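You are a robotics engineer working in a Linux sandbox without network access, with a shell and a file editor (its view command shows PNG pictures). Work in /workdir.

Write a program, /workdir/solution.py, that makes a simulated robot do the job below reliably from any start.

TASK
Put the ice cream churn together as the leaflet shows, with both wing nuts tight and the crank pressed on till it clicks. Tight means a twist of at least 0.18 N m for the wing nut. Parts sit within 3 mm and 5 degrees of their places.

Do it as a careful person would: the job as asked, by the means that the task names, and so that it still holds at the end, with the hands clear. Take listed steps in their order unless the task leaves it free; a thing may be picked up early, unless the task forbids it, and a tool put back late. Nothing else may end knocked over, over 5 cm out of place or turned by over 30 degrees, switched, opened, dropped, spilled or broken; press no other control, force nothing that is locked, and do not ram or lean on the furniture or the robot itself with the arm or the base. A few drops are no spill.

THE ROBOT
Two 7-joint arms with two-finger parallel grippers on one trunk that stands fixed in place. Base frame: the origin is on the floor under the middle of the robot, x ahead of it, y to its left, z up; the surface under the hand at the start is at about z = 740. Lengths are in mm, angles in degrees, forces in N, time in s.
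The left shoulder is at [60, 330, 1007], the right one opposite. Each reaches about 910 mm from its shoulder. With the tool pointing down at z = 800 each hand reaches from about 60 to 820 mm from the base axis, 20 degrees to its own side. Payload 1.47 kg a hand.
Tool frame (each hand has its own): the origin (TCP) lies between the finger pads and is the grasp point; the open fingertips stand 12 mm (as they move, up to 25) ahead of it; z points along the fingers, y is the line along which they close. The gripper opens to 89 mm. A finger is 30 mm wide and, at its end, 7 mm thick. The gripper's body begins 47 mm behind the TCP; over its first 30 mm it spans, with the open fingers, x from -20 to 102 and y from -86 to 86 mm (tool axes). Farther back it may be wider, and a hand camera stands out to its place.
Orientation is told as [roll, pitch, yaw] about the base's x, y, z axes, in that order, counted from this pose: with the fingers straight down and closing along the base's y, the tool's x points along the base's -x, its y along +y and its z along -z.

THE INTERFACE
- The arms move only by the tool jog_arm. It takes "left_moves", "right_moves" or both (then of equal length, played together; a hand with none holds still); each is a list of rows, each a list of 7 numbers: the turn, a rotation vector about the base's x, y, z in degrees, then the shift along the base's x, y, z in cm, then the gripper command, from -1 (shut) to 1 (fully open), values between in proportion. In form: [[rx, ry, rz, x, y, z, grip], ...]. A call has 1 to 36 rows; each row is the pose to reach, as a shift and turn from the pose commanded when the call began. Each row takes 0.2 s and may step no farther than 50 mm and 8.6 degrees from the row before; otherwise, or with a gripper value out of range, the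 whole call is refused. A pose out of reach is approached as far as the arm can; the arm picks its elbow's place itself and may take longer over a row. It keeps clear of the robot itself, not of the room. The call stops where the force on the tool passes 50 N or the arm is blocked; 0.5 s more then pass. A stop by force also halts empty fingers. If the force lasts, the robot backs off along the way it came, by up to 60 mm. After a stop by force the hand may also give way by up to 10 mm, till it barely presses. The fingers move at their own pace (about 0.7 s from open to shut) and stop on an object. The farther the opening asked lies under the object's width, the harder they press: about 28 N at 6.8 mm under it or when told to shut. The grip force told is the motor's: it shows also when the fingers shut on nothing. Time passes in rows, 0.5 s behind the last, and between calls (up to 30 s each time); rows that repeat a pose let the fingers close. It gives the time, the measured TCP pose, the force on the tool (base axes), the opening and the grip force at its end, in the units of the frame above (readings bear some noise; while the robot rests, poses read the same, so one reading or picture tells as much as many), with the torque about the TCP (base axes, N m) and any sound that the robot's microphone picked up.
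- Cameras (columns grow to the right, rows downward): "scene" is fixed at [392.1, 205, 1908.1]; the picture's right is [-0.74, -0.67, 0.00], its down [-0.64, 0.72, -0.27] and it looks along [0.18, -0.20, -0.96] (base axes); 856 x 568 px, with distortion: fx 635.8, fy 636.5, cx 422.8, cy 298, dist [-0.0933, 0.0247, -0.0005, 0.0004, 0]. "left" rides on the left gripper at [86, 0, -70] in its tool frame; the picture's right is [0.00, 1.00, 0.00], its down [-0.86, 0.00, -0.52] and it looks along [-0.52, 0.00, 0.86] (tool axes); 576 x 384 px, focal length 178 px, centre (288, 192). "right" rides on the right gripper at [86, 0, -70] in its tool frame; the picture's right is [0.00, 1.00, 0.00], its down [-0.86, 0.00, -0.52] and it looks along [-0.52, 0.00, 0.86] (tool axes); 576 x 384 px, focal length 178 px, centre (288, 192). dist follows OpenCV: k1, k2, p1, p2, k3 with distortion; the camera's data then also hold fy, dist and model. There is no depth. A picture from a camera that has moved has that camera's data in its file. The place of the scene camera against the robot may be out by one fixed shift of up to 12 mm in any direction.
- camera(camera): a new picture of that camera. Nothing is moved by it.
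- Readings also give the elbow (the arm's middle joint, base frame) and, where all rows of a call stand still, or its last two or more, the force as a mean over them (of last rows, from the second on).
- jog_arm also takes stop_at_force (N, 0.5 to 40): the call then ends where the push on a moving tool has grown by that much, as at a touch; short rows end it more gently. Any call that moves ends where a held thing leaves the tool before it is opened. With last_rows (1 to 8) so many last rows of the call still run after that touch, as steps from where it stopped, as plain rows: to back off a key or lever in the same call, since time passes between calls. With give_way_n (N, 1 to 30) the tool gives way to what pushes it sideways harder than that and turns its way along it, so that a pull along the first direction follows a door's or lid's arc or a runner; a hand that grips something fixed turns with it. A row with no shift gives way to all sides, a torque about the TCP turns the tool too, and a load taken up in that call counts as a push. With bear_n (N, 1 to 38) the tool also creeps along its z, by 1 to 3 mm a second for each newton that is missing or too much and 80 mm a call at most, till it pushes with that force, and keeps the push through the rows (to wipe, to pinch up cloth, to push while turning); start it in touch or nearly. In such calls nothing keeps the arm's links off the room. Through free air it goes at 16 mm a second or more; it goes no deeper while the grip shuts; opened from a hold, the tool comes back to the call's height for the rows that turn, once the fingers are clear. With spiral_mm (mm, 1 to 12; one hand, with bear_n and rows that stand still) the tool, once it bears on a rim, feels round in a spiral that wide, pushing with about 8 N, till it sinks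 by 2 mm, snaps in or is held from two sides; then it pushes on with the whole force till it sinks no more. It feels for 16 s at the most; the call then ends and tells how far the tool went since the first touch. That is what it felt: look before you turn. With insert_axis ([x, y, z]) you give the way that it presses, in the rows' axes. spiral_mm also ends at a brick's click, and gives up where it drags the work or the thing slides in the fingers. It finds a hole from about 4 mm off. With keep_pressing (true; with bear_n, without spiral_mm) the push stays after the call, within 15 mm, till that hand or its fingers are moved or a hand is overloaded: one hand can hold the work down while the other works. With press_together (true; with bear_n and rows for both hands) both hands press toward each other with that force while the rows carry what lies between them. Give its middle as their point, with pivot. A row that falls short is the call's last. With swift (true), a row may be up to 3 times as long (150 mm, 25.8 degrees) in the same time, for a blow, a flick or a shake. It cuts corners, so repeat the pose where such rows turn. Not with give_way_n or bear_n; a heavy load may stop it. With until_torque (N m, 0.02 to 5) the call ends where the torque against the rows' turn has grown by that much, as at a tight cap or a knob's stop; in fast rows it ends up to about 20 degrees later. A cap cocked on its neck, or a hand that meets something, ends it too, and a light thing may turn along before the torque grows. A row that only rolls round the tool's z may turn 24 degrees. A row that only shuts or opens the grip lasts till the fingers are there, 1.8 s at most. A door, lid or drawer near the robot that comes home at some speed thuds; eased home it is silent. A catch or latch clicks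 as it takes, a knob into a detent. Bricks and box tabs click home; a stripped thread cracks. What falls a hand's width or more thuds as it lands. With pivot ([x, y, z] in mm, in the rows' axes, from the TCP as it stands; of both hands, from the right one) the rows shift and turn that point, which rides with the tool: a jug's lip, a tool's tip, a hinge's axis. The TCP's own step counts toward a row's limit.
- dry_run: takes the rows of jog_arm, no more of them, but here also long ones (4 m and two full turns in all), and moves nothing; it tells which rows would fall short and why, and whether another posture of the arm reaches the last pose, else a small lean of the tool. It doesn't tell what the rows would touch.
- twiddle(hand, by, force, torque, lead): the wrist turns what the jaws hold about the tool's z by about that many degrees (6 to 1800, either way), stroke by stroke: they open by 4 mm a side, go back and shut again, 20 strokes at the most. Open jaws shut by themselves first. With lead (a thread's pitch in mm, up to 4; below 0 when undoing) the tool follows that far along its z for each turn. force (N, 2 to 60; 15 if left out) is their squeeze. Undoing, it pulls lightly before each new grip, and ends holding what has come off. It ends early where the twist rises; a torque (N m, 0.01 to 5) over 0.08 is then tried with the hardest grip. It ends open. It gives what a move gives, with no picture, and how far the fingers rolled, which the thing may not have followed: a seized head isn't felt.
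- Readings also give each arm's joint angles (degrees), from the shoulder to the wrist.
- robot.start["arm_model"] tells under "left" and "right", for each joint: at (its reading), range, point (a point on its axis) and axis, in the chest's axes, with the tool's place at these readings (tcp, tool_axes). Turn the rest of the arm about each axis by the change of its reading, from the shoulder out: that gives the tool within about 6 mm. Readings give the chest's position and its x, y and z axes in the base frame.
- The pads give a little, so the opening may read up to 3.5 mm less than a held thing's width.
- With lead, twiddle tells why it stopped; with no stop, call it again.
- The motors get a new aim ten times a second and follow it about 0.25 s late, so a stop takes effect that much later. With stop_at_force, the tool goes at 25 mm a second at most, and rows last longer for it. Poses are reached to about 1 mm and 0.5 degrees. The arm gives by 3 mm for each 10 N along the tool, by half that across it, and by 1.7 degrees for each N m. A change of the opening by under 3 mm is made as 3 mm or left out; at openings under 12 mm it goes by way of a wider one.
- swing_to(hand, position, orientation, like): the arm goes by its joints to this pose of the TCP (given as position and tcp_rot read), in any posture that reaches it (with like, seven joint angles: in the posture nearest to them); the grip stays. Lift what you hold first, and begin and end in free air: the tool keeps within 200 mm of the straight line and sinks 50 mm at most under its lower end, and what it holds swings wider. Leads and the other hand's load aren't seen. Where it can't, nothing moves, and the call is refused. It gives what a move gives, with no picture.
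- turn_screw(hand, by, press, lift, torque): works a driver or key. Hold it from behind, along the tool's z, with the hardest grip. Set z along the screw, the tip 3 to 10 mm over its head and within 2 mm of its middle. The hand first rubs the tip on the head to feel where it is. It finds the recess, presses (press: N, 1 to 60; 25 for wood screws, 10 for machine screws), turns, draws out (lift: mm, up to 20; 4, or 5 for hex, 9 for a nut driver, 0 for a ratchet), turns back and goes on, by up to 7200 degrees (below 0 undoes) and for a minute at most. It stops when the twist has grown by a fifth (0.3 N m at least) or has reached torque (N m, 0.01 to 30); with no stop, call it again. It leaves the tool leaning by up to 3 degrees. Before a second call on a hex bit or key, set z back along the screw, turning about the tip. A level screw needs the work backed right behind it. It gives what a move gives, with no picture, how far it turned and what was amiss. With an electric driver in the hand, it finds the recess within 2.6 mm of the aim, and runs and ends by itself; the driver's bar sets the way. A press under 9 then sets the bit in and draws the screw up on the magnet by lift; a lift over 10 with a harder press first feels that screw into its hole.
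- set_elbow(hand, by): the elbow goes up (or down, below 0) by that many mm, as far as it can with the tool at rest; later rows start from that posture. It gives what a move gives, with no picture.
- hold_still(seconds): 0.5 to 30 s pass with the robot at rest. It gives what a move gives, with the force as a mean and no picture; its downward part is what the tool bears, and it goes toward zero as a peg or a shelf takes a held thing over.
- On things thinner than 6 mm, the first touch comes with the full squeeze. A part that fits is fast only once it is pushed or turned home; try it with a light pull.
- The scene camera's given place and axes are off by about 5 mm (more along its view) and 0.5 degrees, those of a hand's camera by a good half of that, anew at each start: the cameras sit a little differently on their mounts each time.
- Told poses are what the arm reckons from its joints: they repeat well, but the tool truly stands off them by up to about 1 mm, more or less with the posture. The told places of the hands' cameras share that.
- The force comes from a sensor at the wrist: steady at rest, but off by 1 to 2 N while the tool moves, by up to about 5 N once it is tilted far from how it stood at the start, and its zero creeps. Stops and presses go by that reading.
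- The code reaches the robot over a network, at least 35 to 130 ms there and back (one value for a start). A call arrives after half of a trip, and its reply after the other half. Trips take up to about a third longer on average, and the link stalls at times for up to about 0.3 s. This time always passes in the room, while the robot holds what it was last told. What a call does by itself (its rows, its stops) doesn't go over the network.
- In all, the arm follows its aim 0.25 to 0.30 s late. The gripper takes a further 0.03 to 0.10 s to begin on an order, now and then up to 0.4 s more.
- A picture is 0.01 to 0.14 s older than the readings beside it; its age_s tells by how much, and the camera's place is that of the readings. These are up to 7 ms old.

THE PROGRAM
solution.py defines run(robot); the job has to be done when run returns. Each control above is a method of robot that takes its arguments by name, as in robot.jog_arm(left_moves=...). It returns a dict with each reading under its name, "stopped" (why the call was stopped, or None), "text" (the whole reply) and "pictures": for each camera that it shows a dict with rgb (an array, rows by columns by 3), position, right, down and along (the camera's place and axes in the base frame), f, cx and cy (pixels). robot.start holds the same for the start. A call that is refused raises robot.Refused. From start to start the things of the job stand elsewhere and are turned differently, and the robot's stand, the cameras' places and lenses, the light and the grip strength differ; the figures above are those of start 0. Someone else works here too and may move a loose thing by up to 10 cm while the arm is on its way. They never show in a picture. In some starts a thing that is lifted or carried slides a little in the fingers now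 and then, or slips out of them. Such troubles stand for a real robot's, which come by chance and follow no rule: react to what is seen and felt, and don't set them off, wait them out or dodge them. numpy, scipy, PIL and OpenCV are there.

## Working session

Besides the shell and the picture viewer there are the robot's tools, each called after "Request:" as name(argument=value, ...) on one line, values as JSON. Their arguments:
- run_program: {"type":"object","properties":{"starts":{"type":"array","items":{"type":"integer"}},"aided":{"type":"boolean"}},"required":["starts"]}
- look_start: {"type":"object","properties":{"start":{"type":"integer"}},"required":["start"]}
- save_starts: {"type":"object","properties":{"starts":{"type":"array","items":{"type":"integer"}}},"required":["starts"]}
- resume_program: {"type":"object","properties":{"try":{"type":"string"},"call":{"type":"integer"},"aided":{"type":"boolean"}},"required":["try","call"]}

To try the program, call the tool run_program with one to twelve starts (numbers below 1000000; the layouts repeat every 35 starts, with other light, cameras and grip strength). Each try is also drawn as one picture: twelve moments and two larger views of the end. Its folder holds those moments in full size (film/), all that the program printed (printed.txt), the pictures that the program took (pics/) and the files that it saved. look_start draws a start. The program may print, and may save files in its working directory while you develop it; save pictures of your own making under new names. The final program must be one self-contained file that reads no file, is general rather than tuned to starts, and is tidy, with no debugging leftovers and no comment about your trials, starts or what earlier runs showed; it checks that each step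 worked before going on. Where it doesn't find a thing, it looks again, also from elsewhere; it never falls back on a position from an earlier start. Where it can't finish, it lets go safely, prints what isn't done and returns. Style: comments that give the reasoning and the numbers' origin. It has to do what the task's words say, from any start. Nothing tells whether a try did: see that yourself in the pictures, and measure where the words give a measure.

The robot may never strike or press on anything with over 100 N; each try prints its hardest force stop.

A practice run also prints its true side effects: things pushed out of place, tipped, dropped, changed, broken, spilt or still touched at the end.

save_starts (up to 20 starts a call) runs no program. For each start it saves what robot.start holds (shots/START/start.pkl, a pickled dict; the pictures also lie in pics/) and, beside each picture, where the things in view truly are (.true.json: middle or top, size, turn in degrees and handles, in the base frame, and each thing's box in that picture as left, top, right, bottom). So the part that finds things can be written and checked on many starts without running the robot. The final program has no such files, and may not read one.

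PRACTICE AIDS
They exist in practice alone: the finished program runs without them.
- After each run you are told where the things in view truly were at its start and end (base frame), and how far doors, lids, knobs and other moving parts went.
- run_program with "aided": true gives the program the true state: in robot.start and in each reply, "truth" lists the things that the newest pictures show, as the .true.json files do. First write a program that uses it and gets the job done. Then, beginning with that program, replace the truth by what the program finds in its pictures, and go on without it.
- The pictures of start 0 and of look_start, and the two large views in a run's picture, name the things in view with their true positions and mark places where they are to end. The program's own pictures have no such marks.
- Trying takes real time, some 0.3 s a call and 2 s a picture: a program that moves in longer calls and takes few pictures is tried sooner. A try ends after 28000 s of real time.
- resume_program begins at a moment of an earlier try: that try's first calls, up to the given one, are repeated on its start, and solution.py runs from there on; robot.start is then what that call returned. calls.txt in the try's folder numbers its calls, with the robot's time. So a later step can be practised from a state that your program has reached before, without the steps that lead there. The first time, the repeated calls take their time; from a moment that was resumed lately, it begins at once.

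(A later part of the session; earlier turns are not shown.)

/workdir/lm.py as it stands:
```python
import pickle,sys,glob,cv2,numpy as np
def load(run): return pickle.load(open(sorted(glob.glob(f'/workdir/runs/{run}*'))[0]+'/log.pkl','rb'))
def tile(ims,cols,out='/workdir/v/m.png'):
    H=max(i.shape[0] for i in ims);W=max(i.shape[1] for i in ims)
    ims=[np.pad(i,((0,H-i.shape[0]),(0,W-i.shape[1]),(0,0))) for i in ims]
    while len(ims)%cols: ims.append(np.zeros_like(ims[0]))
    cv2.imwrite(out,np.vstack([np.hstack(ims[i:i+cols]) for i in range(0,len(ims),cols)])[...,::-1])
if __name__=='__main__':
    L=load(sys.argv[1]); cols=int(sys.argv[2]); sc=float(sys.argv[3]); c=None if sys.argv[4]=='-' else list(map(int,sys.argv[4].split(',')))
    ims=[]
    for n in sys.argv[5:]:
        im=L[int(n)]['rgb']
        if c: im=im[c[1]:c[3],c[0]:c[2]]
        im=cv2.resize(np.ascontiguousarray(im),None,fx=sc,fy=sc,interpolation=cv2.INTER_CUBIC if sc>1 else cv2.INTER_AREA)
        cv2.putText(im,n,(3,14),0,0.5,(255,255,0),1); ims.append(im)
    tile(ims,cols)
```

```bash
cd /workdir; cat src/30_vision.py src/40_search.py; cat lib.py t2.py
```

```text
# ---------------------------------------------------------------- pictures

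# The hand camera as the robot's description gives it, in the tool frame (columns: right, down, along).
CAMERA_MOUNT = pose(spin(y=-31.13) @ spin(z=90), (86.4, 0, -70))


def ramp(value, zero, one):
    return np.clip((value - zero) / (one - zero), 0, 1)


def sample(image, pixels, method=cv2.INTER_LINEAR):
    """Values of an image at fractional pixels (... x 2); zero outside of it."""
    flat = np.asarray(pixels, np.float32).reshape(-1, 2)
    rows = -(-len(flat) // 1024)
    grid = np.resize(flat, (rows, 1024, 2))              # OpenCV limits a map's width and height
    values = cv2.remap(image, grid, None, method).reshape(rows * 1024, -1)[:len(flat)]
    return values.reshape(pixels.shape[:-1] + image.shape[2:])


class View:
    """A picture from a hand's camera, with what is needed to lay shapes over it."""

    def __init__(self, picture, tcp, opening):
        # The camera's told axes are finer than the tool's told angles, so they give the tool's turn.
        axes = np.array([picture["right"], picture["down"], picture["along"]]).T
        self.tool = pose(Rotation.from_matrix(axes @ CAMERA_MOUNT[:3, :3].T).as_matrix(), tcp)
        self.rgb = picture["rgb"].astype(np.float32)
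        self.focal = picture["f"]
        self.centre = np.array([picture["cx"], picture["cy"]]) - 0.5
        self.size = np.array(self.rgb.shape[1::-1])
        self.opening = opening
        self.hand = hand_shape(round(opening))
        self.table_colour = None
        self.cache = {}
        self.set_mount(CAMERA_MOUNT)

    def set_mount(self, mount):
        self.camera = self.tool @ mount
        self.eye = self.camera[:3, 3]
        self.to_camera = inverse(self.camera)
        # Pixels that the hand does not cover.
        clear = np.ones(self.rgb.shape[:2], np.uint8)
        for solid in self.hand.solids:
            outline = self.project(apply(self.tool, solid)).round().astype(np.int32)
            cv2.fillConvexPoly(clear, cv2.convexHull(outline), 0)
        self.clear = cv2.erode(clear, np.ones((5, 5), np.uint8), borderValue=0).astype(np.float32)

    def project(self, points):
        q = apply(self.to_camera, points)
        return q[..., :2] / np.maximum(q[..., 2:], 5) * self.focal + self.centre

    def pixel_size(self, points):
        return np.maximum(apply(self.to_camera, points)[..., 2], 5) / self.focal

    def sees(self, points):
        return sample(self.clear, self.project(points)) > 0.99

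    def on_table(self):
        """Where each pixel's ray meets the plane of the work top."""
        u, v = np.meshgrid(*(np.arange(n) for n in self.size))
        rays = np.dstack([(u - self.centre[0]), (v - self.centre[1]), np.full(u.shape, self.focal)])
        rays = rays @ self.camera[:3, :3].T
        return self.eye + rays * (TABLE - self.eye[2]) / np.minimum(rays[..., 2:], -1e-3)

    def logs(self):
        """Logarithms of the colours: their differences do not depend on how bright the light is."""
        return np.log(cv2.GaussianBlur(self.rgb, (0, 0), 0.7) + 12)

    def colour(self):
        """Per pixel: brightness, red over green, and green over blue."""
        r, g, b = self.logs.transpose(2, 0, 1)
        return np.dstack([g, r - g, g - b])

    def tensor(self):
        """Per pixel: the gradient as a vector of twice its angle, and its square."""
        gx, gy = (cv2.Sobel(self.logs, -1, *d, scale=1 / 8) for d in ((1, 0), (0, 1)))
        return np.dstack([(gx * gx - gy * gy).mean(2), (2 * gx * gy).mean(2), (gx * gx + gy * gy).mean(2)])

    def edge_field(self, blur):
        """Direction of the edges within about blur pixels; weak in clutter and on plain ground."""
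        if blur not in self.cache:
            t = self.tensor / (self.tensor[..., 2:] + 0.02 ** 2)       # 2 % a pixel is well over the grain
            t = cv2.GaussianBlur(t, (0, 0), blur)
            self.cache[blur] = np.dstack([t[..., :2] / (t[..., 2:] + 0.3 / blur), self.clear])
        return self.cache[blur]

    def likeness(self, material):
        """How well each pixel's colour, taken against the work top's, suits a material (0 to 1)."""
        if material not in self.cache:
            light, red, yellow = (self.colour - self.table_colour).transpose(2, 0, 1)
            value = {"blue": lambda: ramp(-red, 0.1, 0.25) * ramp(-yellow, 0.15, 0.3),
                     "red": lambda: ramp(red - yellow, 0.25, 0.5),
                     "brass": lambda: ramp(yellow, 0.12, 0.4) * ramp(red - yellow, 0.25, 0.0),
                     "wood": lambda: ramp(red, 0.08, 0.2) * ramp(yellow, -0.2, 0.0),
                     "steel": lambda: ramp(np.abs(red + 0.03), 0.3, 0.15) * ramp(yellow, 0.35, 0.2)}
            self.cache[material] = value[material]().astype(np.float32)
        return self.cache[material]

    def find_edges(self, pixels, normals, reach):
        """For each pixel: how far along its normal the likeliest edge lies, and its strength."""
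        steps = np.arange(-reach - 1, reach + 1.01, 0.25)
        along = np.c_[-normals[:, 1], normals[:, 0]]
        line = pixels[:, None] + steps[:, None] * normals[:, None]
        profile = sum(sample(self.rgb, line + side * along[:, None], cv2.INTER_CUBIC)
                      for side in (-0.7, 0, 0.7)) / 3
        slope = length(profile[:, 4:] - profile[:, :-4])
        before, here, after, steps = slope[:, :-2], slope[:, 1:-1], slope[:, 2:], steps[3:-3]
        field = sample(self.edge_field(0.6), line[:, 3:-3])
        agrees = (field[..., 0] * (normals[:, :1] ** 2 - normals[:, 1:] ** 2)
                  + field[..., 1] * 2 * normals[:, :1] * normals[:, 1:]) / (length(field[..., :2]) + 1e-3)
        peaks = here * (here > before) * (here >= after) * (agrees > 0.6)       # within 27 degrees
        # A faint edge near by is preferred to a strong one far off.
        k = (np.sqrt(peaks) * np.exp(-0.5 * (steps / (0.6 * reach)) ** 2)).argmax(1)
        a, b, c = (v[np.arange(len(k)), k] for v in (before, here, after))
        offset = steps[k] + 0.25 * np.clip(0.5 * (a - c) / np.minimum(a - 2 * b + c, -1e-6), -1, 1)
        return offset, peaks[np.arange(len(k)), k]


def outline_in(view, shape, T, covers=()):
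    """Points and tangents of the edges of a shape that the view shows, in the shape's frame."""
    k = shape.visible_edges(apply(inverse(T), view.eye))
    points = apply(T, shape.edge[k])
    pixels = view.project(points)
    shown = ((pixels > 4) & (pixels < view.size - 5)).all(1)
    for cover, place in [(view.hand, view.tool), *covers]:
        local = inverse(place)
        # Grown a little, so that the cover's own outline is not taken for the shape's.
        margin = 1.0 if cover is view.hand else 0.3
        shown[shown] = ~cover.hides(apply(local, points[shown]), apply(local, view.eye), margin)
    return shape.edge[k[shown]], shape.tangent[k[shown]]


def normals_in(view, points, tangents):
    pixels = view.project(points)
    along = unit(view.project(points + 0.1 * tangents) - pixels)
    return pixels, np.c_[-along[:, 1], along[:, 0]]


def adjust(sightings, change, spread, reaches):
    """The numbers that lay projected edges on the pictures' edges, by robust least squares.

    sightings(x) lists (view, points, tangents); change(x, points) carries such points to the
    base frame. spread is what each number is expected to be off by.
    """
    x = np.zeros(len(spread))
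    for reach in reaches:
        matches = []
        for view, points, tangents in sightings(x):
            if len(points) > 3:
                world = change(x, points, view)
                pixels, normals = normals_in(view, world, change(x, points + tangents, view) - world)
                offset, strength = view.find_edges(pixels, normals, reach)
                matches.append((view, points, normals, (pixels * normals).sum(1) + offset, strength))
        if not matches:
            break

        def misses(y):
            return np.concatenate([(view.project(change(y, points, view)) * normals).sum(1) - target
                                   for view, points, normals, target, _ in matches])

        trust = ramp(np.concatenate([m[4] for m in matches]), 3, 25)        # grey levels a pixel
        slopes = np.array([(misses(x + 0.01 * d) - misses(x)) / 0.01 for d in np.eye(len(x))]).T
        for _ in range(4):
            miss = misses(x)
            # Neighbouring samples share their errors, hence a whole pixel as each one's spread.
            weight = trust / (1 + (miss / (0.3 * reach)) ** 2) ** 2
            normal = (slopes.T * weight) @ slopes + np.diag(1 / spread ** 2)
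            x = x - np.linalg.solve(normal, slopes.T @ (weight * miss) + x / spread ** 2)
    return x


def fit(shape, T, views, spread, axes=np.eye(3), reaches=(5, 4, 3, 2, 1.5), covers=(), about=None):
    """Refine a shape's pose. spread: mm along and degrees about the given axes."""
    pivot = apply(T, shape.middle) if about is None else about

    def moved(x):
        R = spin(*(axes @ x[3:]))
        return pose(R, pivot - R @ pivot + axes @ x[:3]) @ T

    return moved(adjust(lambda x: [(v, *outline_in(v, shape, moved(x), covers)) for v in views],
                        lambda x, points, view: apply(moved(x), points),
                        np.array(spread, float), reaches))


def calibrate(views):
    """The camera's true mount, which is off by some mm, from the outline of the open finger pads."""
    pads = Shape([("hand", s) for s in finger_solids(views[0].opening)[::5]], spacing=0.7)
    k = pads.visible_edges(CAMERA_MOUNT[:3, 3])
    facing = [((CAMERA_MOUNT[:3, 3] - pads.edge[k]) * n[k]).sum(1) > 0 for n in (pads.normal_a, pads.normal_b)]
    # Only the outline has contrast, and farther back the links join it.
    k = k[(facing[0] != facing[1]) & (pads.edge[k, 2] > tip_ahead(views[0].opening) - 22)]

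    def error(x):
        R, eye = spin(*x[3:]), CAMERA_MOUNT[:3, 3]
        return pose(R, eye - R @ eye + x[:3])

    x = adjust(lambda x: [(v, pads.edge[k], pads.tangent[k]) for v in views],
               lambda x, points, view: apply(view.tool @ inverse(error(x)), points),
               np.array([4, 4, 4, 0.25, 0.25, 0.25]), (14, 10, 6, 4, 2, 1.5))
    return error(x) @ CAMERA_MOUNT


# ---------------------------------------------------------------- finding things

def table_colour(views):
    """The work top's colour in one camera: that of most plain pixels within the arms' reach."""
    colours = []
    for view in views:
        x, y, _ = view.on_table().transpose(2, 0, 1)
        plain = cv2.GaussianBlur(view.tensor[..., 2], (0, 0), 2) < 0.012 ** 2
        colours.append(view.colour[plain & (view.clear > 0) & (np.abs(x - 550) < 220) & (np.abs(y) < 450)])
    return np.median(np.vstack(colours), axis=0).astype(np.float32)


def bare_table(view):
    """Pixels of bare work top: plain, of its hue, and joined to a large patch of such."""
    if "bare" not in view.cache:
        light, red, yellow = (view.colour - view.table_colour).transpose(2, 0, 1)
        plain = view.tensor[..., 2] < 0.05 ** 2           # shadows are softer than any outline
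        hue = (np.abs(red) < 0.19) & (np.abs(yellow) < 0.25) & (light > -1.4)
        patches, count = ndimage.label(ndimage.binary_opening(plain & hue & (view.clear > 0), iterations=2))
        sizes = np.bincount(patches.ravel())
        large = np.nonzero(sizes[1:] > 0.12 * sizes[1:].max(initial=0))[0] + 1
        view.cache["bare"] = np.isin(patches, large)
    return view.cache["bare"]


def rough_scores(shape, turn, places, view, step):
    """How well the shape, so turned, suits the view with its origin at each place; NaN if unseen."""
    ways, edges, faces = shape.aspects
    middles = places + turn @ shape.middle
    aspect = (((view.eye - middles) @ turn) @ ways.T).argmax(1)
    R = (view.to_camera[:3, :3] @ turn).astype(np.float32)
    origins = apply(view.to_camera, places).astype(np.float32)[:, None]

    def rays(points):
        q = points + origins
        return q[..., :2] / np.maximum(q[..., 2:], 5)

    ray = rays((shape.edge[edges].astype(np.float32) @ R.T)[aspect])
    tangent = (shape.tangent[edges].astype(np.float32) @ R.T)[aspect]
    tx, ty = (tangent[..., i] - ray[..., i] * tangent[..., 2] for i in (0, 1))
    blur = np.clip(round(0.3 * step / np.median(view.pixel_size(middles)), 0), 1, 4)
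    field = sample(view.edge_field(blur), ray * view.focal + view.centre)
    agrees = (field[..., 0] * (ty * ty - tx * tx) - field[..., 1] * 2 * tx * ty) / (tx * tx + ty * ty + 1e-9)
    seen = field[..., 2].sum(1)
    outline = (agrees * field[..., 2]).sum(1) / np.maximum(seen, 1)

    pixels = rays((shape.face[faces].astype(np.float32) @ R.T)[aspect]) * view.focal + view.centre
    clear = sample(view.clear, pixels)
    colour = sum((sample(view.likeness(m), pixels) * (shape.material[faces] == m)[aspect] * clear).sum(1)
                 for m in set(shape.material)) / np.maximum(clear.sum(1), 1)
    return np.where(seen > 0.6 * edges.shape[1], outline + colour, np.nan)


def agreement(shape, T, view, covers=()):
    """Share of the shape's edges that the picture has, its colours' likeness, and the share in view."""
    points, tangents = outline_in(view, shape, T, covers)
    eye = apply(inverse(T), view.eye)
    shown = len(points) / max(len(shape.visible_edges(eye)), 1)
    if len(points) < 10:
        return 0.0, 0.0, 0.0
    tangents = tangents @ T[:3, :3].T
    points = apply(T, points)
    offset, strength = view.find_edges(*normals_in(view, points, tangents), 1.5)
    weight = length(np.cross(tangents, unit(points - view.eye)))
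    edges = np.average(ramp(strength, 1.5, 6) * ramp(np.abs(offset), 1.4, 0.5), weights=weight)
    k = shape.visible_faces(eye)
    k = k[view.sees(apply(T, shape.face[k]))]
    for cover, place in covers:
        k = k[~cover.hides(apply(inverse(place) @ T, shape.face[k]), apply(inverse(place), view.eye))]
    pixels = view.project(apply(T, shape.face[k]))
    colour = sum(sample(view.likeness(m), pixels[shape.material[k] == m]).sum()
                 for m in set(shape.material[k])) / max(len(k), 1)
    return edges, colour, shown


def support(shape, T, views, covers=()):
    """How well the pictures bear out a pose (0 to 1), from the best two that show it; None if none does."""
    marks = [edges * ramp(colour, 0.1, 0.5) * ramp(shown, 0, 0.6) for edges, colour, shown
             in (agreement(shape, T, view, covers) for view in views) if shown > 0.35]
    return np.mean(sorted(marks)[-2:]) if marks else None


def fit_on_table(part, T, views, covers=(), reaches=(5, 4, 3, 2, 1.5)):
    """Refine place and heading. The height gives a little, as the arm's own reckoning may be off."""
    spread = [30, 30, 0.5, 0.01, 0.01, 20]
    return fit(part.shape, T, views, spread, reaches=reaches, covers=covers)


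def search(part, views, places, rests, step, covers=(), tries=5):
    """The best poses of a part resting with its middle near one of the places: (support, pose)."""
    shape, found = part.shape, []
    for rest in rests:
        level = abs(rest[2, 2]) > 0.999
        period = part.period if level else 360
        count = max(1, round(period / 360 * 2 * np.pi * shape.radius / (1.3 * step)))
        if period:
            count = max(count, round(period / 20))
        guesses = []
        for yaw in np.arange(count) * period / count:
            T = part.resting(spin(z=yaw) @ rest, np.zeros(2))
            origins = np.c_[places, np.zeros(len(places))] + T[:3, 3]
            scores = np.sort([np.nan_to_num(rough_scores(shape, T[:3, :3], origins, view, step), nan=-9)
                              for view in views], axis=0)
            # Another thing may hide it in some views, so the best two count.
            second = scores[-min(2, len(views))]
            scores = np.where(second > -9, (scores[-1] + second) / 2, scores[-1] - 0.1)
            guesses += [(scores[k], pose(T[:3, :3], origins[k])) for k in np.argsort(-scores)[:12]]
        tried = []
        for score, T in sorted(guesses, key=lambda g: -g[0]):
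            corners = apply(T, shape.corners[::7])
            if score < 0 or len(tried) == tries:
                break
            if all(length(corners - other).max() > 0.7 * shape.radius for other in tried):
                tried.append(corners)
                T = fit_on_table(part, T, views, covers)
                found.append((support(shape, T, views, covers) or 0.0, T))
    return sorted(found, key=lambda f: -f[0])


def busy_places(part, views, low, high, step):
    """Points of a grid between two corners round which no view shows bare table only."""
    places = np.mgrid[low[0]:high[0]:step, low[1]:high[1]:step].reshape(2, -1).T
    size = np.ptp(part.shape.corners, axis=0)
    middles = np.c_[places, np.full(len(places), TABLE + size.min() / 2)]
    busy, seen = np.ones(len(places), bool), np.zeros(len(places), bool)
    for view in views:
        gap = cv2.distanceTransform(bare_table(view).astype(np.uint8), cv2.DIST_L2, 3)
        busy &= sample(gap, view.project(middles)) * view.pixel_size(middles) < 0.5 * size.min() + step
        seen |= view.sees(middles)
    return places[busy & seen]
# dev: load the source pieces into one namespace
import glob,warnings; warnings.simplefilter('ignore')
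for f in sorted(glob.glob('/workdir/src/[0-9]*.py')): exec(compile(open(f).read(),f,'exec'))
np.set_printoptions(precision=2,suppress=True,linewidth=200)
from lm import load,tile
def views_of(L):
    V=[View(P,np.array(P['read'][P['cam']+'_position']),P['read'][P['cam']+'_opening']) if P['cam']!='scene' else None for P in L]
    return V
def draw(v,items,crop=None,sc=2,covers=()):
    im=cv2.resize((255*(v.rgb/255.)**.7).astype('u1'),None,fx=sc,fy=sc,interpolation=cv2.INTER_CUBIC)
    for S,T in items:
        X,_=outline_in(v,S,T,covers)
        if len(X):
            for u in (v.project(apply(T,X))+.5)*sc-.5: cv2.circle(im,tuple(int(round(a)) for a in u),0 if sc<3 else 1,(0,255,0),-1)
    if isinstance(crop,int):
        c=np.clip(v.project(apply(items[0][1],items[0][0].middle)),crop,v.size-crop); crop=(*(c-crop),*(c+crop))
    return im if crop is None else im[int(crop[1]*sc):int(crop[3]*sc),int(crop[0]*sc):int(crop[2]*sc)]
SHAPES={'cream can':CAN,'dasher':DASHER,'can lid':LID,'gear bridge':BRIDGE,'wing nut':NUT,'crank':CRANK,'ice cream pail':PAIL}
def true_pose(t):
    S=SHAPES[t['name']]; R=spin(z=t['yaw'])@spin(x=90 if t['tilt']>80 else 0)
    return pose(R,np.array(t['centre'])-R@S.middle)
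def survey_of(run):
    L=load(run); V=views_of(L)
    for h,ix in (('left',(0,2)),('right',(1,3))):
        M=calibrate([V[i] for i in ix]); c=None
        for v,P in zip(V,L):
            if P['cam']==h: v.set_mount(M)
        c=table_colour([V[i] for i in ix])
        for v,P in zip(V,L):
            if P['cam']==h: v.table_colour=c
    T={}
    for P in L:
        for t in P['truth']:
            if t['name'] in SHAPES: T[t['name'],round(t['centre'][0]/8),round(t['centre'][1]/8)]=t
    return L,V,list(T.values())
from lib import *
import time
ims=[]
NM={'pail':'ice cream pail','can':'cream can','dasher':'dasher','lid':'can lid','bridge':'gear bridge','first wing nut':'wing nut','crank':'crank'}
for s in (38,44,69,62,42,61):
    L,V,T=survey_of(f'019_start{s}')
    for v in V[2:4]:
        im=v.rgb.astype('u1').copy(); b=bare_table(v); im[b]=im[b]*.6+np.array([0,90,0]); ims.append(cv2.resize(im,None,fx=.7,fy=.7,interpolation=cv2.INTER_AREA))
    for p in make_parts():
        if p.name not in NM: continue
        t0=time.time(); step=5 if p.shape is NUT else 7
        pl=busy_places(p,V[:4],(280,-600),(900,600),step)
        F=search(p,V[:4],pl,p.rests[:1],step,tries=6)
        TT=[true_pose(t) for t in T if t['name']==NM[p.name]]
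        def err(X):
            e=[(length(apply(X,p.shape.middle)-apply(Q,p.shape.middle)),wrap(azimuth(X[:3,0])-azimuth(Q[:3,0]),p.period if abs(Q[2,2])>.9 else 360) if p.period else 0) for Q in TT]; return min(e)
        print(s,p.name[:9].ljust(9),len(pl),'%.1fs'%(time.time()-t0),' '.join('%.2f(%.1f,%.0f)'%(m,*err(X)) for m,X in F[:5]))
tile(ims,4)
```

```bash
cd /workdir; cat dev.py exp_four.py solution.py lm.py pails.py; head -c 5000 layouts.txt; ls runs
```

```text
import numpy as np, pickle, os, warnings
warnings.simplefilter('ignore')
from scipy.spatial.transform import Rotation as Rot
np.set_printoptions(precision=2,suppress=True,linewidth=200)
R0=np.diag([-1.,1,-1]); RD=np.diag([1.,-1,-1])
SH={'left':np.array([60,330,1007.]),'right':np.array([60,-330,1007.])}
def att(az,tilt=0,roll=0): return Rot.from_euler('ZYX',[az,-tilt,roll],degrees=True).as_matrix()@RD
def told(e): return Rot.from_euler('xyz',e,degrees=True).as_matrix()@R0
def radial(h,p): return np.degrees(np.arctan2(p[1]-SH[h][1],p[0]-SH[h][0]))
_f=None
def print(*a):
    global _f
    import builtins
    if _f is None: _f=open('dev.txt','w')
    builtins.print(*a,file=_f,flush=True)
class B:
    watch=()
    def __init__(s,robot):
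        s.r=robot; s.last=robot.start; s.g={h:s.last[h+'_opening']/44.45-1 if s.last[h+'_gripper_force']<1 else -1 for h in SH}; s.log=[]
        for h in SH: s.g[h]=float(np.clip(s.g[h],-1,1))
        s.cmd={h:s.pose(h) for h in SH}
    def pose(s,h): return np.array(s.last[h+'_position']),told(s.last[h+'_tcp_rot'])
    def ang(s,h,Rr=None):
        p,R=s.pose(h); R=R if Rr is None else Rr; a=Rot.from_matrix(R@RD).as_euler('ZYX',degrees=True); a[1]*=-1
        g=radial(h,p)+(1 if h=='left' else -1)*s.last[h+'_joint angles'][6]; a[0]+=360*np.round((g-a[0])/360); return a
    def say(s,h,m=''):
        L=s.last; f=lambda v,n=1:' '.join(f'{x:.{n}f}' for x in v)
        ex={k[:300]:str(v)[:300] for k,v in L.items() if not k.startswith(('stopped','left_','right_','chest','left joints','right joints')) and k not in('t','text','stopped','pictures','truth','arm_model')}
        print(f"{L['t']:.0f} {h[0]} {m}|p {f(L[h+'_position'])}|a {f(s.ang(h))}|F {f(L[h+'_wrist_force'])}|M {f(L[h+'_moment'],2)}|o {L[h+'_opening']} {L[h+'_gripper_force']:.0f}|J {f(L[h+'_joint angles'],0)}|e {L[h+'_elbow'][2]:.0f}|",(L['stopped'] or '')[:400].replace('the commanded pose now lies on','').replace('the force on the tool changed by as much as was asked','FORCE'),ex or '')
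    def jog(s,h,rows,m='',**k):
        s.last=s.r.jog_arm(**{h+'_moves':[[float(x) for x in r] for r in rows]},**k); s.say(h,m)
        p,R=s.cmd[h]; r=np.array(rows[-1],float); s.cmd[h]=(p+r[3:6]*10,Rot.from_rotvec(r[:3],degrees=True).as_matrix()@R)
        if s.last['stopped'] or 'bear_n' in k or 'give_way_n' in k or 'pivot' in k or np.linalg.norm(s.cmd[h][0]-s.pose(h)[0])>3: s.cmd[h]=s.pose(h)
        if 'left the tool' in (s.last['stopped'] or '') : s.save(); raise SystemExit('lost')
        return s.last
    def go(s,h,p,az=None,tilt=0,roll=0,step=40,dstep=7.5,hold=0,**k):
        p=np.array(p,float)
        for _ in range(5):
            p0,Ra=s.cmd[h]; a0=s.ang(h,Ra); a1=a0 if az is None else np.array([az,tilt,roll],float)
            n=int(max(np.linalg.norm(p-p0)/step,np.linalg.norm(a1-a0)/dstep))+1
            rows=[[*Rot.from_matrix(att(*(a0+(a1-a0)*i/n))@Ra.T).as_rotvec(degrees=True),*((p-p0)*i/n/10),s.g[h]] for i in range(1,n+1)]
            rows+=[rows[-1]]*hold
            s.jog(h,rows[:36],'go '+' '.join(f'{x:.1f}' for x in p),**k)
            if len(rows)<=36 or s.last['stopped']: break
        return s.last
    def by(s,h,d,**k): return s.go(h,s.cmd[h][0]+d,**k)
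    def grip(s,h,w):
        s.g[h]=float(np.clip(w/44.45-1,-1,1)); return s.jog(h,[[0]*6+[s.g[h]]],f'grip {w}')
    def pic(s,c,tag=''):
        r=s.r.camera(camera=c); P=dict(r['pictures'][c]); P['cam']=c; P['tag']=tag; P['truth']=r.get('truth')
        P['read']={k:v for k,v in s.last.items() if k not in('pictures','text','arm_model','truth')}
        s.log.append(P); print('pic',len(s.log)-1,c,tag,[(t['name'],t['centre'],t['yaw'],t['tilt'],t['foot_top_z']) for t in (P['truth'] or []) if t['name'] in s.watch]); s.save(); return P
    def save(s): pickle.dump(s.log,open('log.pkl','wb'))
    def truth(s,name,T=None): return [t for t in (T or s.r.start['truth']) if t['name']==name]

__all__=[k for k in dir() if k!='print' and not k.startswith('_')]
def tip(w): return 11+np.sqrt(55**2-(w/2-8.2)**2)-41.3
def fine(b,h,p,*a,tol=.7):
    b.go(h,p,*a,hold=1)
    for _ in range(4):
        if np.linalg.norm(b.pose(h)[0]-p)<tol: break
        b.by(h,p-b.pose(h)[0],hold=1)
def dirv(a): return np.array([np.cos(np.radians(a)),np.sin(np.radians(a)),0])
__all__+=['tip','fine','dirv']
import sys; sys.path.insert(0,'/workdir')
from dev import *
up=np.array([0,0,1.])
def run(robot):
    b=B(robot)
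    b.go('left',[300,480,1050],0,0); b.go('right',[300,-480,1050],0,0)
    def true(name):
        T=robot.camera(camera='scene')['truth']; return [t for t in T+robot.start['truth'] if t['name']==name][0]
    from pails import pail; P=pail(robot.start['truth']+robot.camera(camera='scene')['truth'])
    def put(name,z,w,dz,lift,near,F):
        b.watch=(name,); t=true(name); p=np.array([*t['centre'][:2],z],float)
        h='left' if p[1]+P[1]>0 else 'right'; az=radial(h,p); az2=radial(h,P); tilt=18
        if name=='gear bridge': az=(t['yaw']+90-az+90)%180-90+az; az2=0
        b.grip(h,w)
        b.go(h,[*p[:2],980],az,tilt); b.go(h,p+70*up,az,tilt); b.pic(h,name+' pre'); p[:2]=true(name)['centre'][:2] if 0 else [t for t in b.log[-1]['truth']+[t] if t['name']==name][0]['centre'][:2]
        b.go(h,p+70*up,az,tilt); fine(b,h,p,az,tilt); b.grip(h,0); b.pic(h,name+' held')
        b.go(h,p+lift*up,az,tilt); q=P+(z+dz)*up
        b.go(h,P+(z+lift)*up,az2,tilt); fine(b,h,q+near*up,az2,tilt); b.pic(h,name+' over')
        b.go(h,q-6*up,az2,tilt,stop_at_force=F); b.pic(h,'down'); b.grip(h,w); b.pic(h,name+' done'); b.go(h,P+1000*up,az2,tilt)
        b.go(h,[350,450 if h=='left' else -450,1030],0,0)
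    put('cream can',838,89,12,160,25,6)
    put('dasher',866,50,15,165,108,6)
    put('can lid',779,55,109,175,50,6)
    put('gear bridge',775,75,137,185,25,10)
    b.save()
import sys; sys.path.insert(0,'/workdir')
from dev import *
def run(robot):
    b=B(robot)
    for h,s in(('left',1),('right',-1)): b.go(h,[380,s*270,1000],0,25,hold=1)
    for h in SH: b.pic(h,'survey')
    for h,s in(('left',1),('right',-1)): b.go(h,[620,s*240,1000],0,25,hold=1)
    for h in SH: b.pic(h,'survey')
    b.go('right',[300,-480,1050],0,0)
    T={}
    for P in b.log:
        for t in P['truth']: T[t['name'],round(t['centre'][0]/8),round(t['centre'][1]/8)]=t
    for h,s in(('left',1),('right',-1)):
        for t in T.values():
            if t['name'] in('cream can','dasher','can lid','gear bridge','wing nut','crank') and s*(t['centre'][1]+.1)>0:
                p=np.array([*t['centre'][:2],935.]); az=radial(h,p); b.go(h,p-35*dirv(az),az,22,hold=1); b.pic(h,t['name'])
        b.go(h,[300,s*480,1050],0,0)
    b.pic('scene')
import pickle,sys,glob,cv2,numpy as np
def load(run): return pickle.load(open(sorted(glob.glob(f'/workdir/runs/{run}*'))[0]+'/log.pkl','rb'))
def tile(ims,cols,out='/workdir/v/m.png'):
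    H=max(i.shape[0] for i in ims);W=max(i.shape[1] for i in ims)
    ims=[np.pad(i,((0,H-i.shape[0]),(0,W-i.shape[1]),(0,0))) for i in ims]
    while len(ims)%cols: ims.append(np.zeros_like(ims[0]))
    cv2.imwrite(out,np.vstack([np.hstack(ims[i:i+cols]) for i in range(0,len(ims),cols)])[...,::-1])
if __name__=='__main__':
    L=load(sys.argv[1]); cols=int(sys.argv[2]); sc=float(sys.argv[3]); c=None if sys.argv[4]=='-' else list(map(int,sys.argv[4].split(',')))
    ims=[]
    for n in sys.argv[5:]:
        im=L[int(n)]['rgb']
        if c: im=im[c[1]:c[3],c[0]:c[2]]
        im=cv2.resize(np.ascontiguousarray(im),None,fx=sc,fy=sc,interpolation=cv2.INTER_CUBIC if sc>1 else cv2.INTER_AREA)
        cv2.putText(im,n,(3,14),0,0.5,(255,255,0),1); ims.append(im)
    tile(ims,cols)
import json,glob,numpy as np
OFF={'ice cream pail':(0,0),'wafer tin':(60,560),'toffee tin':(60,-560),'sprinkle crock':(280,-345),'praline tin':(280,345),'cone tin':(270,-520),'rock salt crock':(270,520)}
def pail(T):
    for t in T:
        if t['name'] in OFF: return np.array([*(np.array(t['centre'][:2])-OFF[t['name']]),0.])
0 [446.2, 672.6, 1006.3] [575.1, -332.8, 1030.0] [0.0, -0.1, 1007.0] [ 392.1  205.  1908.1] (568, 856, 3) 635.8
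     can lid [579.0, 209.0, 752.0] [82.0, 82.0, 25.0] 76.0 0 [740.0, 765.0] {}
     crank [689.0, -212.0, 752.0] [86.0, 24.0, 44.0] 106.0 88 [738.0, 766.0] {}
     cream can [753.0, 233.0, 792.0] [72.0, 72.0, 105.0] -37.0 0 [740.0, 845.0] {}
     dasher [591.0, 313.0, 809.0] [62.0, 62.0, 138.0] 73.0 0 [740.0, 878.0] {}
     gear bridge [478.0, -16.0, 761.0] [224.0, 54.0, 42.0] 69.0 0 [740.0, 782.0] {}
     ice cream pail [655.0, 0.0, 816.0] [224.0, 164.0, 152.0] -90.0 0 [740.0, 891.0] {}
     wing nut [680.0, -325.0, 747.0] [34.0, 14.0, 22.0] -80.0 90 [740.0, 754.0] {}
     wing nut [826.0, -259.0, 747.0] [34.0, 14.0, 22.0] 85.0 90 [740.0, 754.0] {}
1 [456.0, 79.4, 1030.8] [378.3, -266.3, 1123.5] [0.2, -0.1, 1007.0] [ 418.7 -190.1 1806. ] (568, 856, 3) 588.5
     can lid [482.0, -165.0, 752.0] [82.0, 82.0, 25.0] 3.0 0 [740.0, 765.0] {}
     crank [592.0, -262.0, 752.0] [86.0, 24.0, 44.0] -18.0 88 [738.0, 766.0] {}
     cream can [736.0, 109.0, 792.0] [72.0, 72.0, 105.0] 33.0 0 [740.0, 845.0] {}
     dasher [505.0, 118.0, 809.0] [62.0, 62.0, 138.0] 49.0 0 [740.0, 878.0] {}
     gear bridge [692.0, -387.0, 761.0] [224.0, 54.0, 42.0] -90.0 0 [740.0, 782.0] {}
     ice cream pail [655.0, -100.0, 816.0] [224.0, 164.0, 152.0] -90.0 0 [740.0, 891.0] {}
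     wing nut [461.0, -1.0, 747.0] [34.0, 14.0, 22.0] -6.0 90 [740.0, 754.0] {}
     wing nut [612.0, -428.0, 747.0] [34.0, 14.0, 22.0] -23.0 90 [740.0, 754.0] {}
2 [438.4, 148.2, 1039.3] [333.3, -622.7, 1057.6] [-0.0, 0.1, 1007.0] [ 349.3 -156.8 1907. ] (568, 856, 3) 622.7
     can lid [633.0, 253.0, 752.0] [82.0, 82.0, 25.0] 144.0 0 [740.0, 765.0] {}
     crank [757.0, -362.0, 752.0] [86.0, 24.0, 44.0] -91.0 88 [738.0, 766.0] {}
     cream can [559.0, 86.0, 792.0] [72.0, 72.0, 105.0] 49.0 0 [740.0, 845.0] {}
     dasher [380.0, 177.0, 809.0] [62.0, 62.0, 138.0] 44.0 0 [740.0, 878.0] {}
     gear bridge [605.0, -358.0, 761.0] [224.0, 54.0, 42.0] -121.0 0 [740.0, 782.0] {}
     ice cream pail [605.0, -100.0, 816.0] [224.0, 164.0, 152.0] -90.0 0 [740.0, 891.0] {}
     wing nut [435.0, -72.0, 747.0] [34.0, 14.0, 22.0] -66.0 90 [740.0, 754.0] {}
     wing nut [764.0, -28.0, 747.0] [34.0, 14.0, 22.0] 41.0 90 [740.0, 754.0] {}
3 [381.3, 88.9, 1100.7] [328.3, -213.1, 1136.9] [0.1, -0.0, 1007.0] [ 229.8  -48.8 1851. ] (568, 856, 3) 686.1
     can lid [613.0, 159.0, 752.0] [82.0, 82.0, 25.0] 155.0 0 [740.0, 765.0] {}
     crank [670.0, -277.0, 752.0] [86.0, 24.0, 44.0] 27.0 88 [738.0, 766.0] {}
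     cream can [505.0, -25.0, 792.0] [72.0, 72.0, 105.0] 39.0 0 [740.0, 845.0] {}
     dasher [760.0, 277.0, 809.0] [62.0, 62.0, 138.0] 164.0 0 [740.0, 878.0] {}
     gear bridge [734.0, -447.0, 761.0] [224.0, 54.0, 42.0] -76.0 0 [740.0, 782.0] {}
     wing nut [464.0, -238.0, 747.0] [34.0, 14.0, 22.0] 44.0 90 [740.0, 754.0] {}
     wing nut [468.0, -172.0, 747.0] [34.0, 14.0, 22.0] -164.0 90 [740.0, 754.0] {}
4 [463.1, 653.0, 1047.9] [391.9, -246.1, 1114.1] [-0.1, -0.3, 1007.0] [ 232.2  152.4 1942.3] (568, 856, 3) 680.0
     can lid [492.0, 208.0, 752.0] [82.0, 82.0, 25.0] 128.0 0 [740.0, 765.0] {}
     crank [491.0, -359.0, 752.0] [86.0, 24.0, 44.0] -132.0 88 [738.0, 766.0] {}
     cream can [711.0, 125.0, 792.0] [72.0, 72.0, 105.0] -100.0 0 [740.0, 845.0] {}
     dasher [706.0, 283.0, 809.0] [62.0, 62.0, 138.0] 108.0 0 [740.0, 878.0] {}
     gear bridge [652.0, -324.0, 761.0] [224.0, 54.0, 42.0] -64.0 0 [740.0, 782.0] {}
     wing nut [410.0, -114.0, 747.0] [34.0, 14.0, 22.0] 122.0 90 [740.0, 754.0] {}
     wing nut [760.0, -295.0, 747.0] [34.0, 14.0, 22.0] 94.0 90 [740.0, 754.0] {}
5 [353.0, 169.4, 1125.3] [375.5, -111.9, 1110.6] [0.1, -0.1, 1006.9] [ 353.8   -7.4 1841.4] (568, 856, 3) 535.6
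     can lid [585.0, 217.0, 752.0] [82.0, 82.0, 25.0] -130.0 0 [740.0, 765.0] {}
     crank [358.0, -105.0, 752.0] [86.0, 24.0, 44.0] 24.0 88 [738.0, 766.0] {}
     cream can [457.0, 288.0, 792.0] [72.0, 72.0, 105.0] 31.0 0 [740.0, 845.0] {}
     dasher [537.0, 412.0, 809.0] [62.0, 62.0, 138.0] 15.0 0 [740.0, 878.0] {}
     gear bridge [714.0, -254.0, 761.0] [224.0, 54.0, 42.0] -65.0 0 [740.0, 782.0] {}
     ice cream pail [605.0, 0.0, 816.0] [224.0, 164.0, 152.0] -90.0 0 [740.0, 891.0] {}
     wing nut [458.0, -336.0, 747.0] [34.0, 14.0, 22.0] -79.0 90 [740.0, 754.0] {}
     wing nut [543.0, -375.0, 747.0] [34.0, 14.0, 22.0] 45.0 90 [740.0, 754.0] {}
6 [556.8, 361.5, 1033.8] [431.8, -166.5, 1063.7] [0.2, -0.1, 1007.0] [ 334.2  -35.9 1850. ] (568, 856, 3) 672.6
     can lid [354.0, 297.0, 752.0] [82.0, 82.0, 25.0] 178.0 0 [740.0, 765.0] {}
     crank [752.0, -195.0, 752.0] [86.0, 24.0, 44.0] 128.0 88 [738.0, 766.0] {}
     cream can [590.0, 273.0, 792.0] [72.0, 72.0, 105.0] -12.0 0 [740.0, 845.0] {}
     dasher [666.0, 421.0, 809.0] [62.0, 62.0, 138.0] 15.0 0 [740.0, 878.0] {}
     gear bridge [522.0, -246.0, 761.0] [224.0, 54.0, 42.0] 57.0 0 [740.0, 782.0] {}
     ice cream pail [6003_start0
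004_start0
005_start0
006_start0
007_start0
008_start0
009_start0
010_start0
011_start1
012_start2
012_start4
012_start5
013_start2
013_start4
013_start5
014_start2
015_start2
016_start2
017_start2
018_start2
019_start38
019_start42
019_start44
019_start61
019_start62
019_start69
```

View /workdir/start0/pics/000_scene.png

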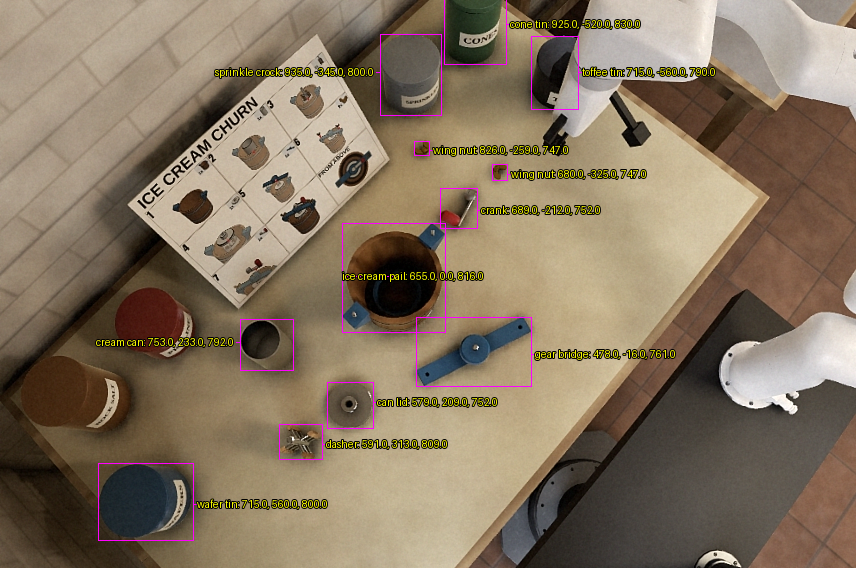

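```bash
cd /workdir; python3 lm.py 019_start62 3 1 - 2 3 4 5 6 7 8 9 10
```

```text
(no output)
```

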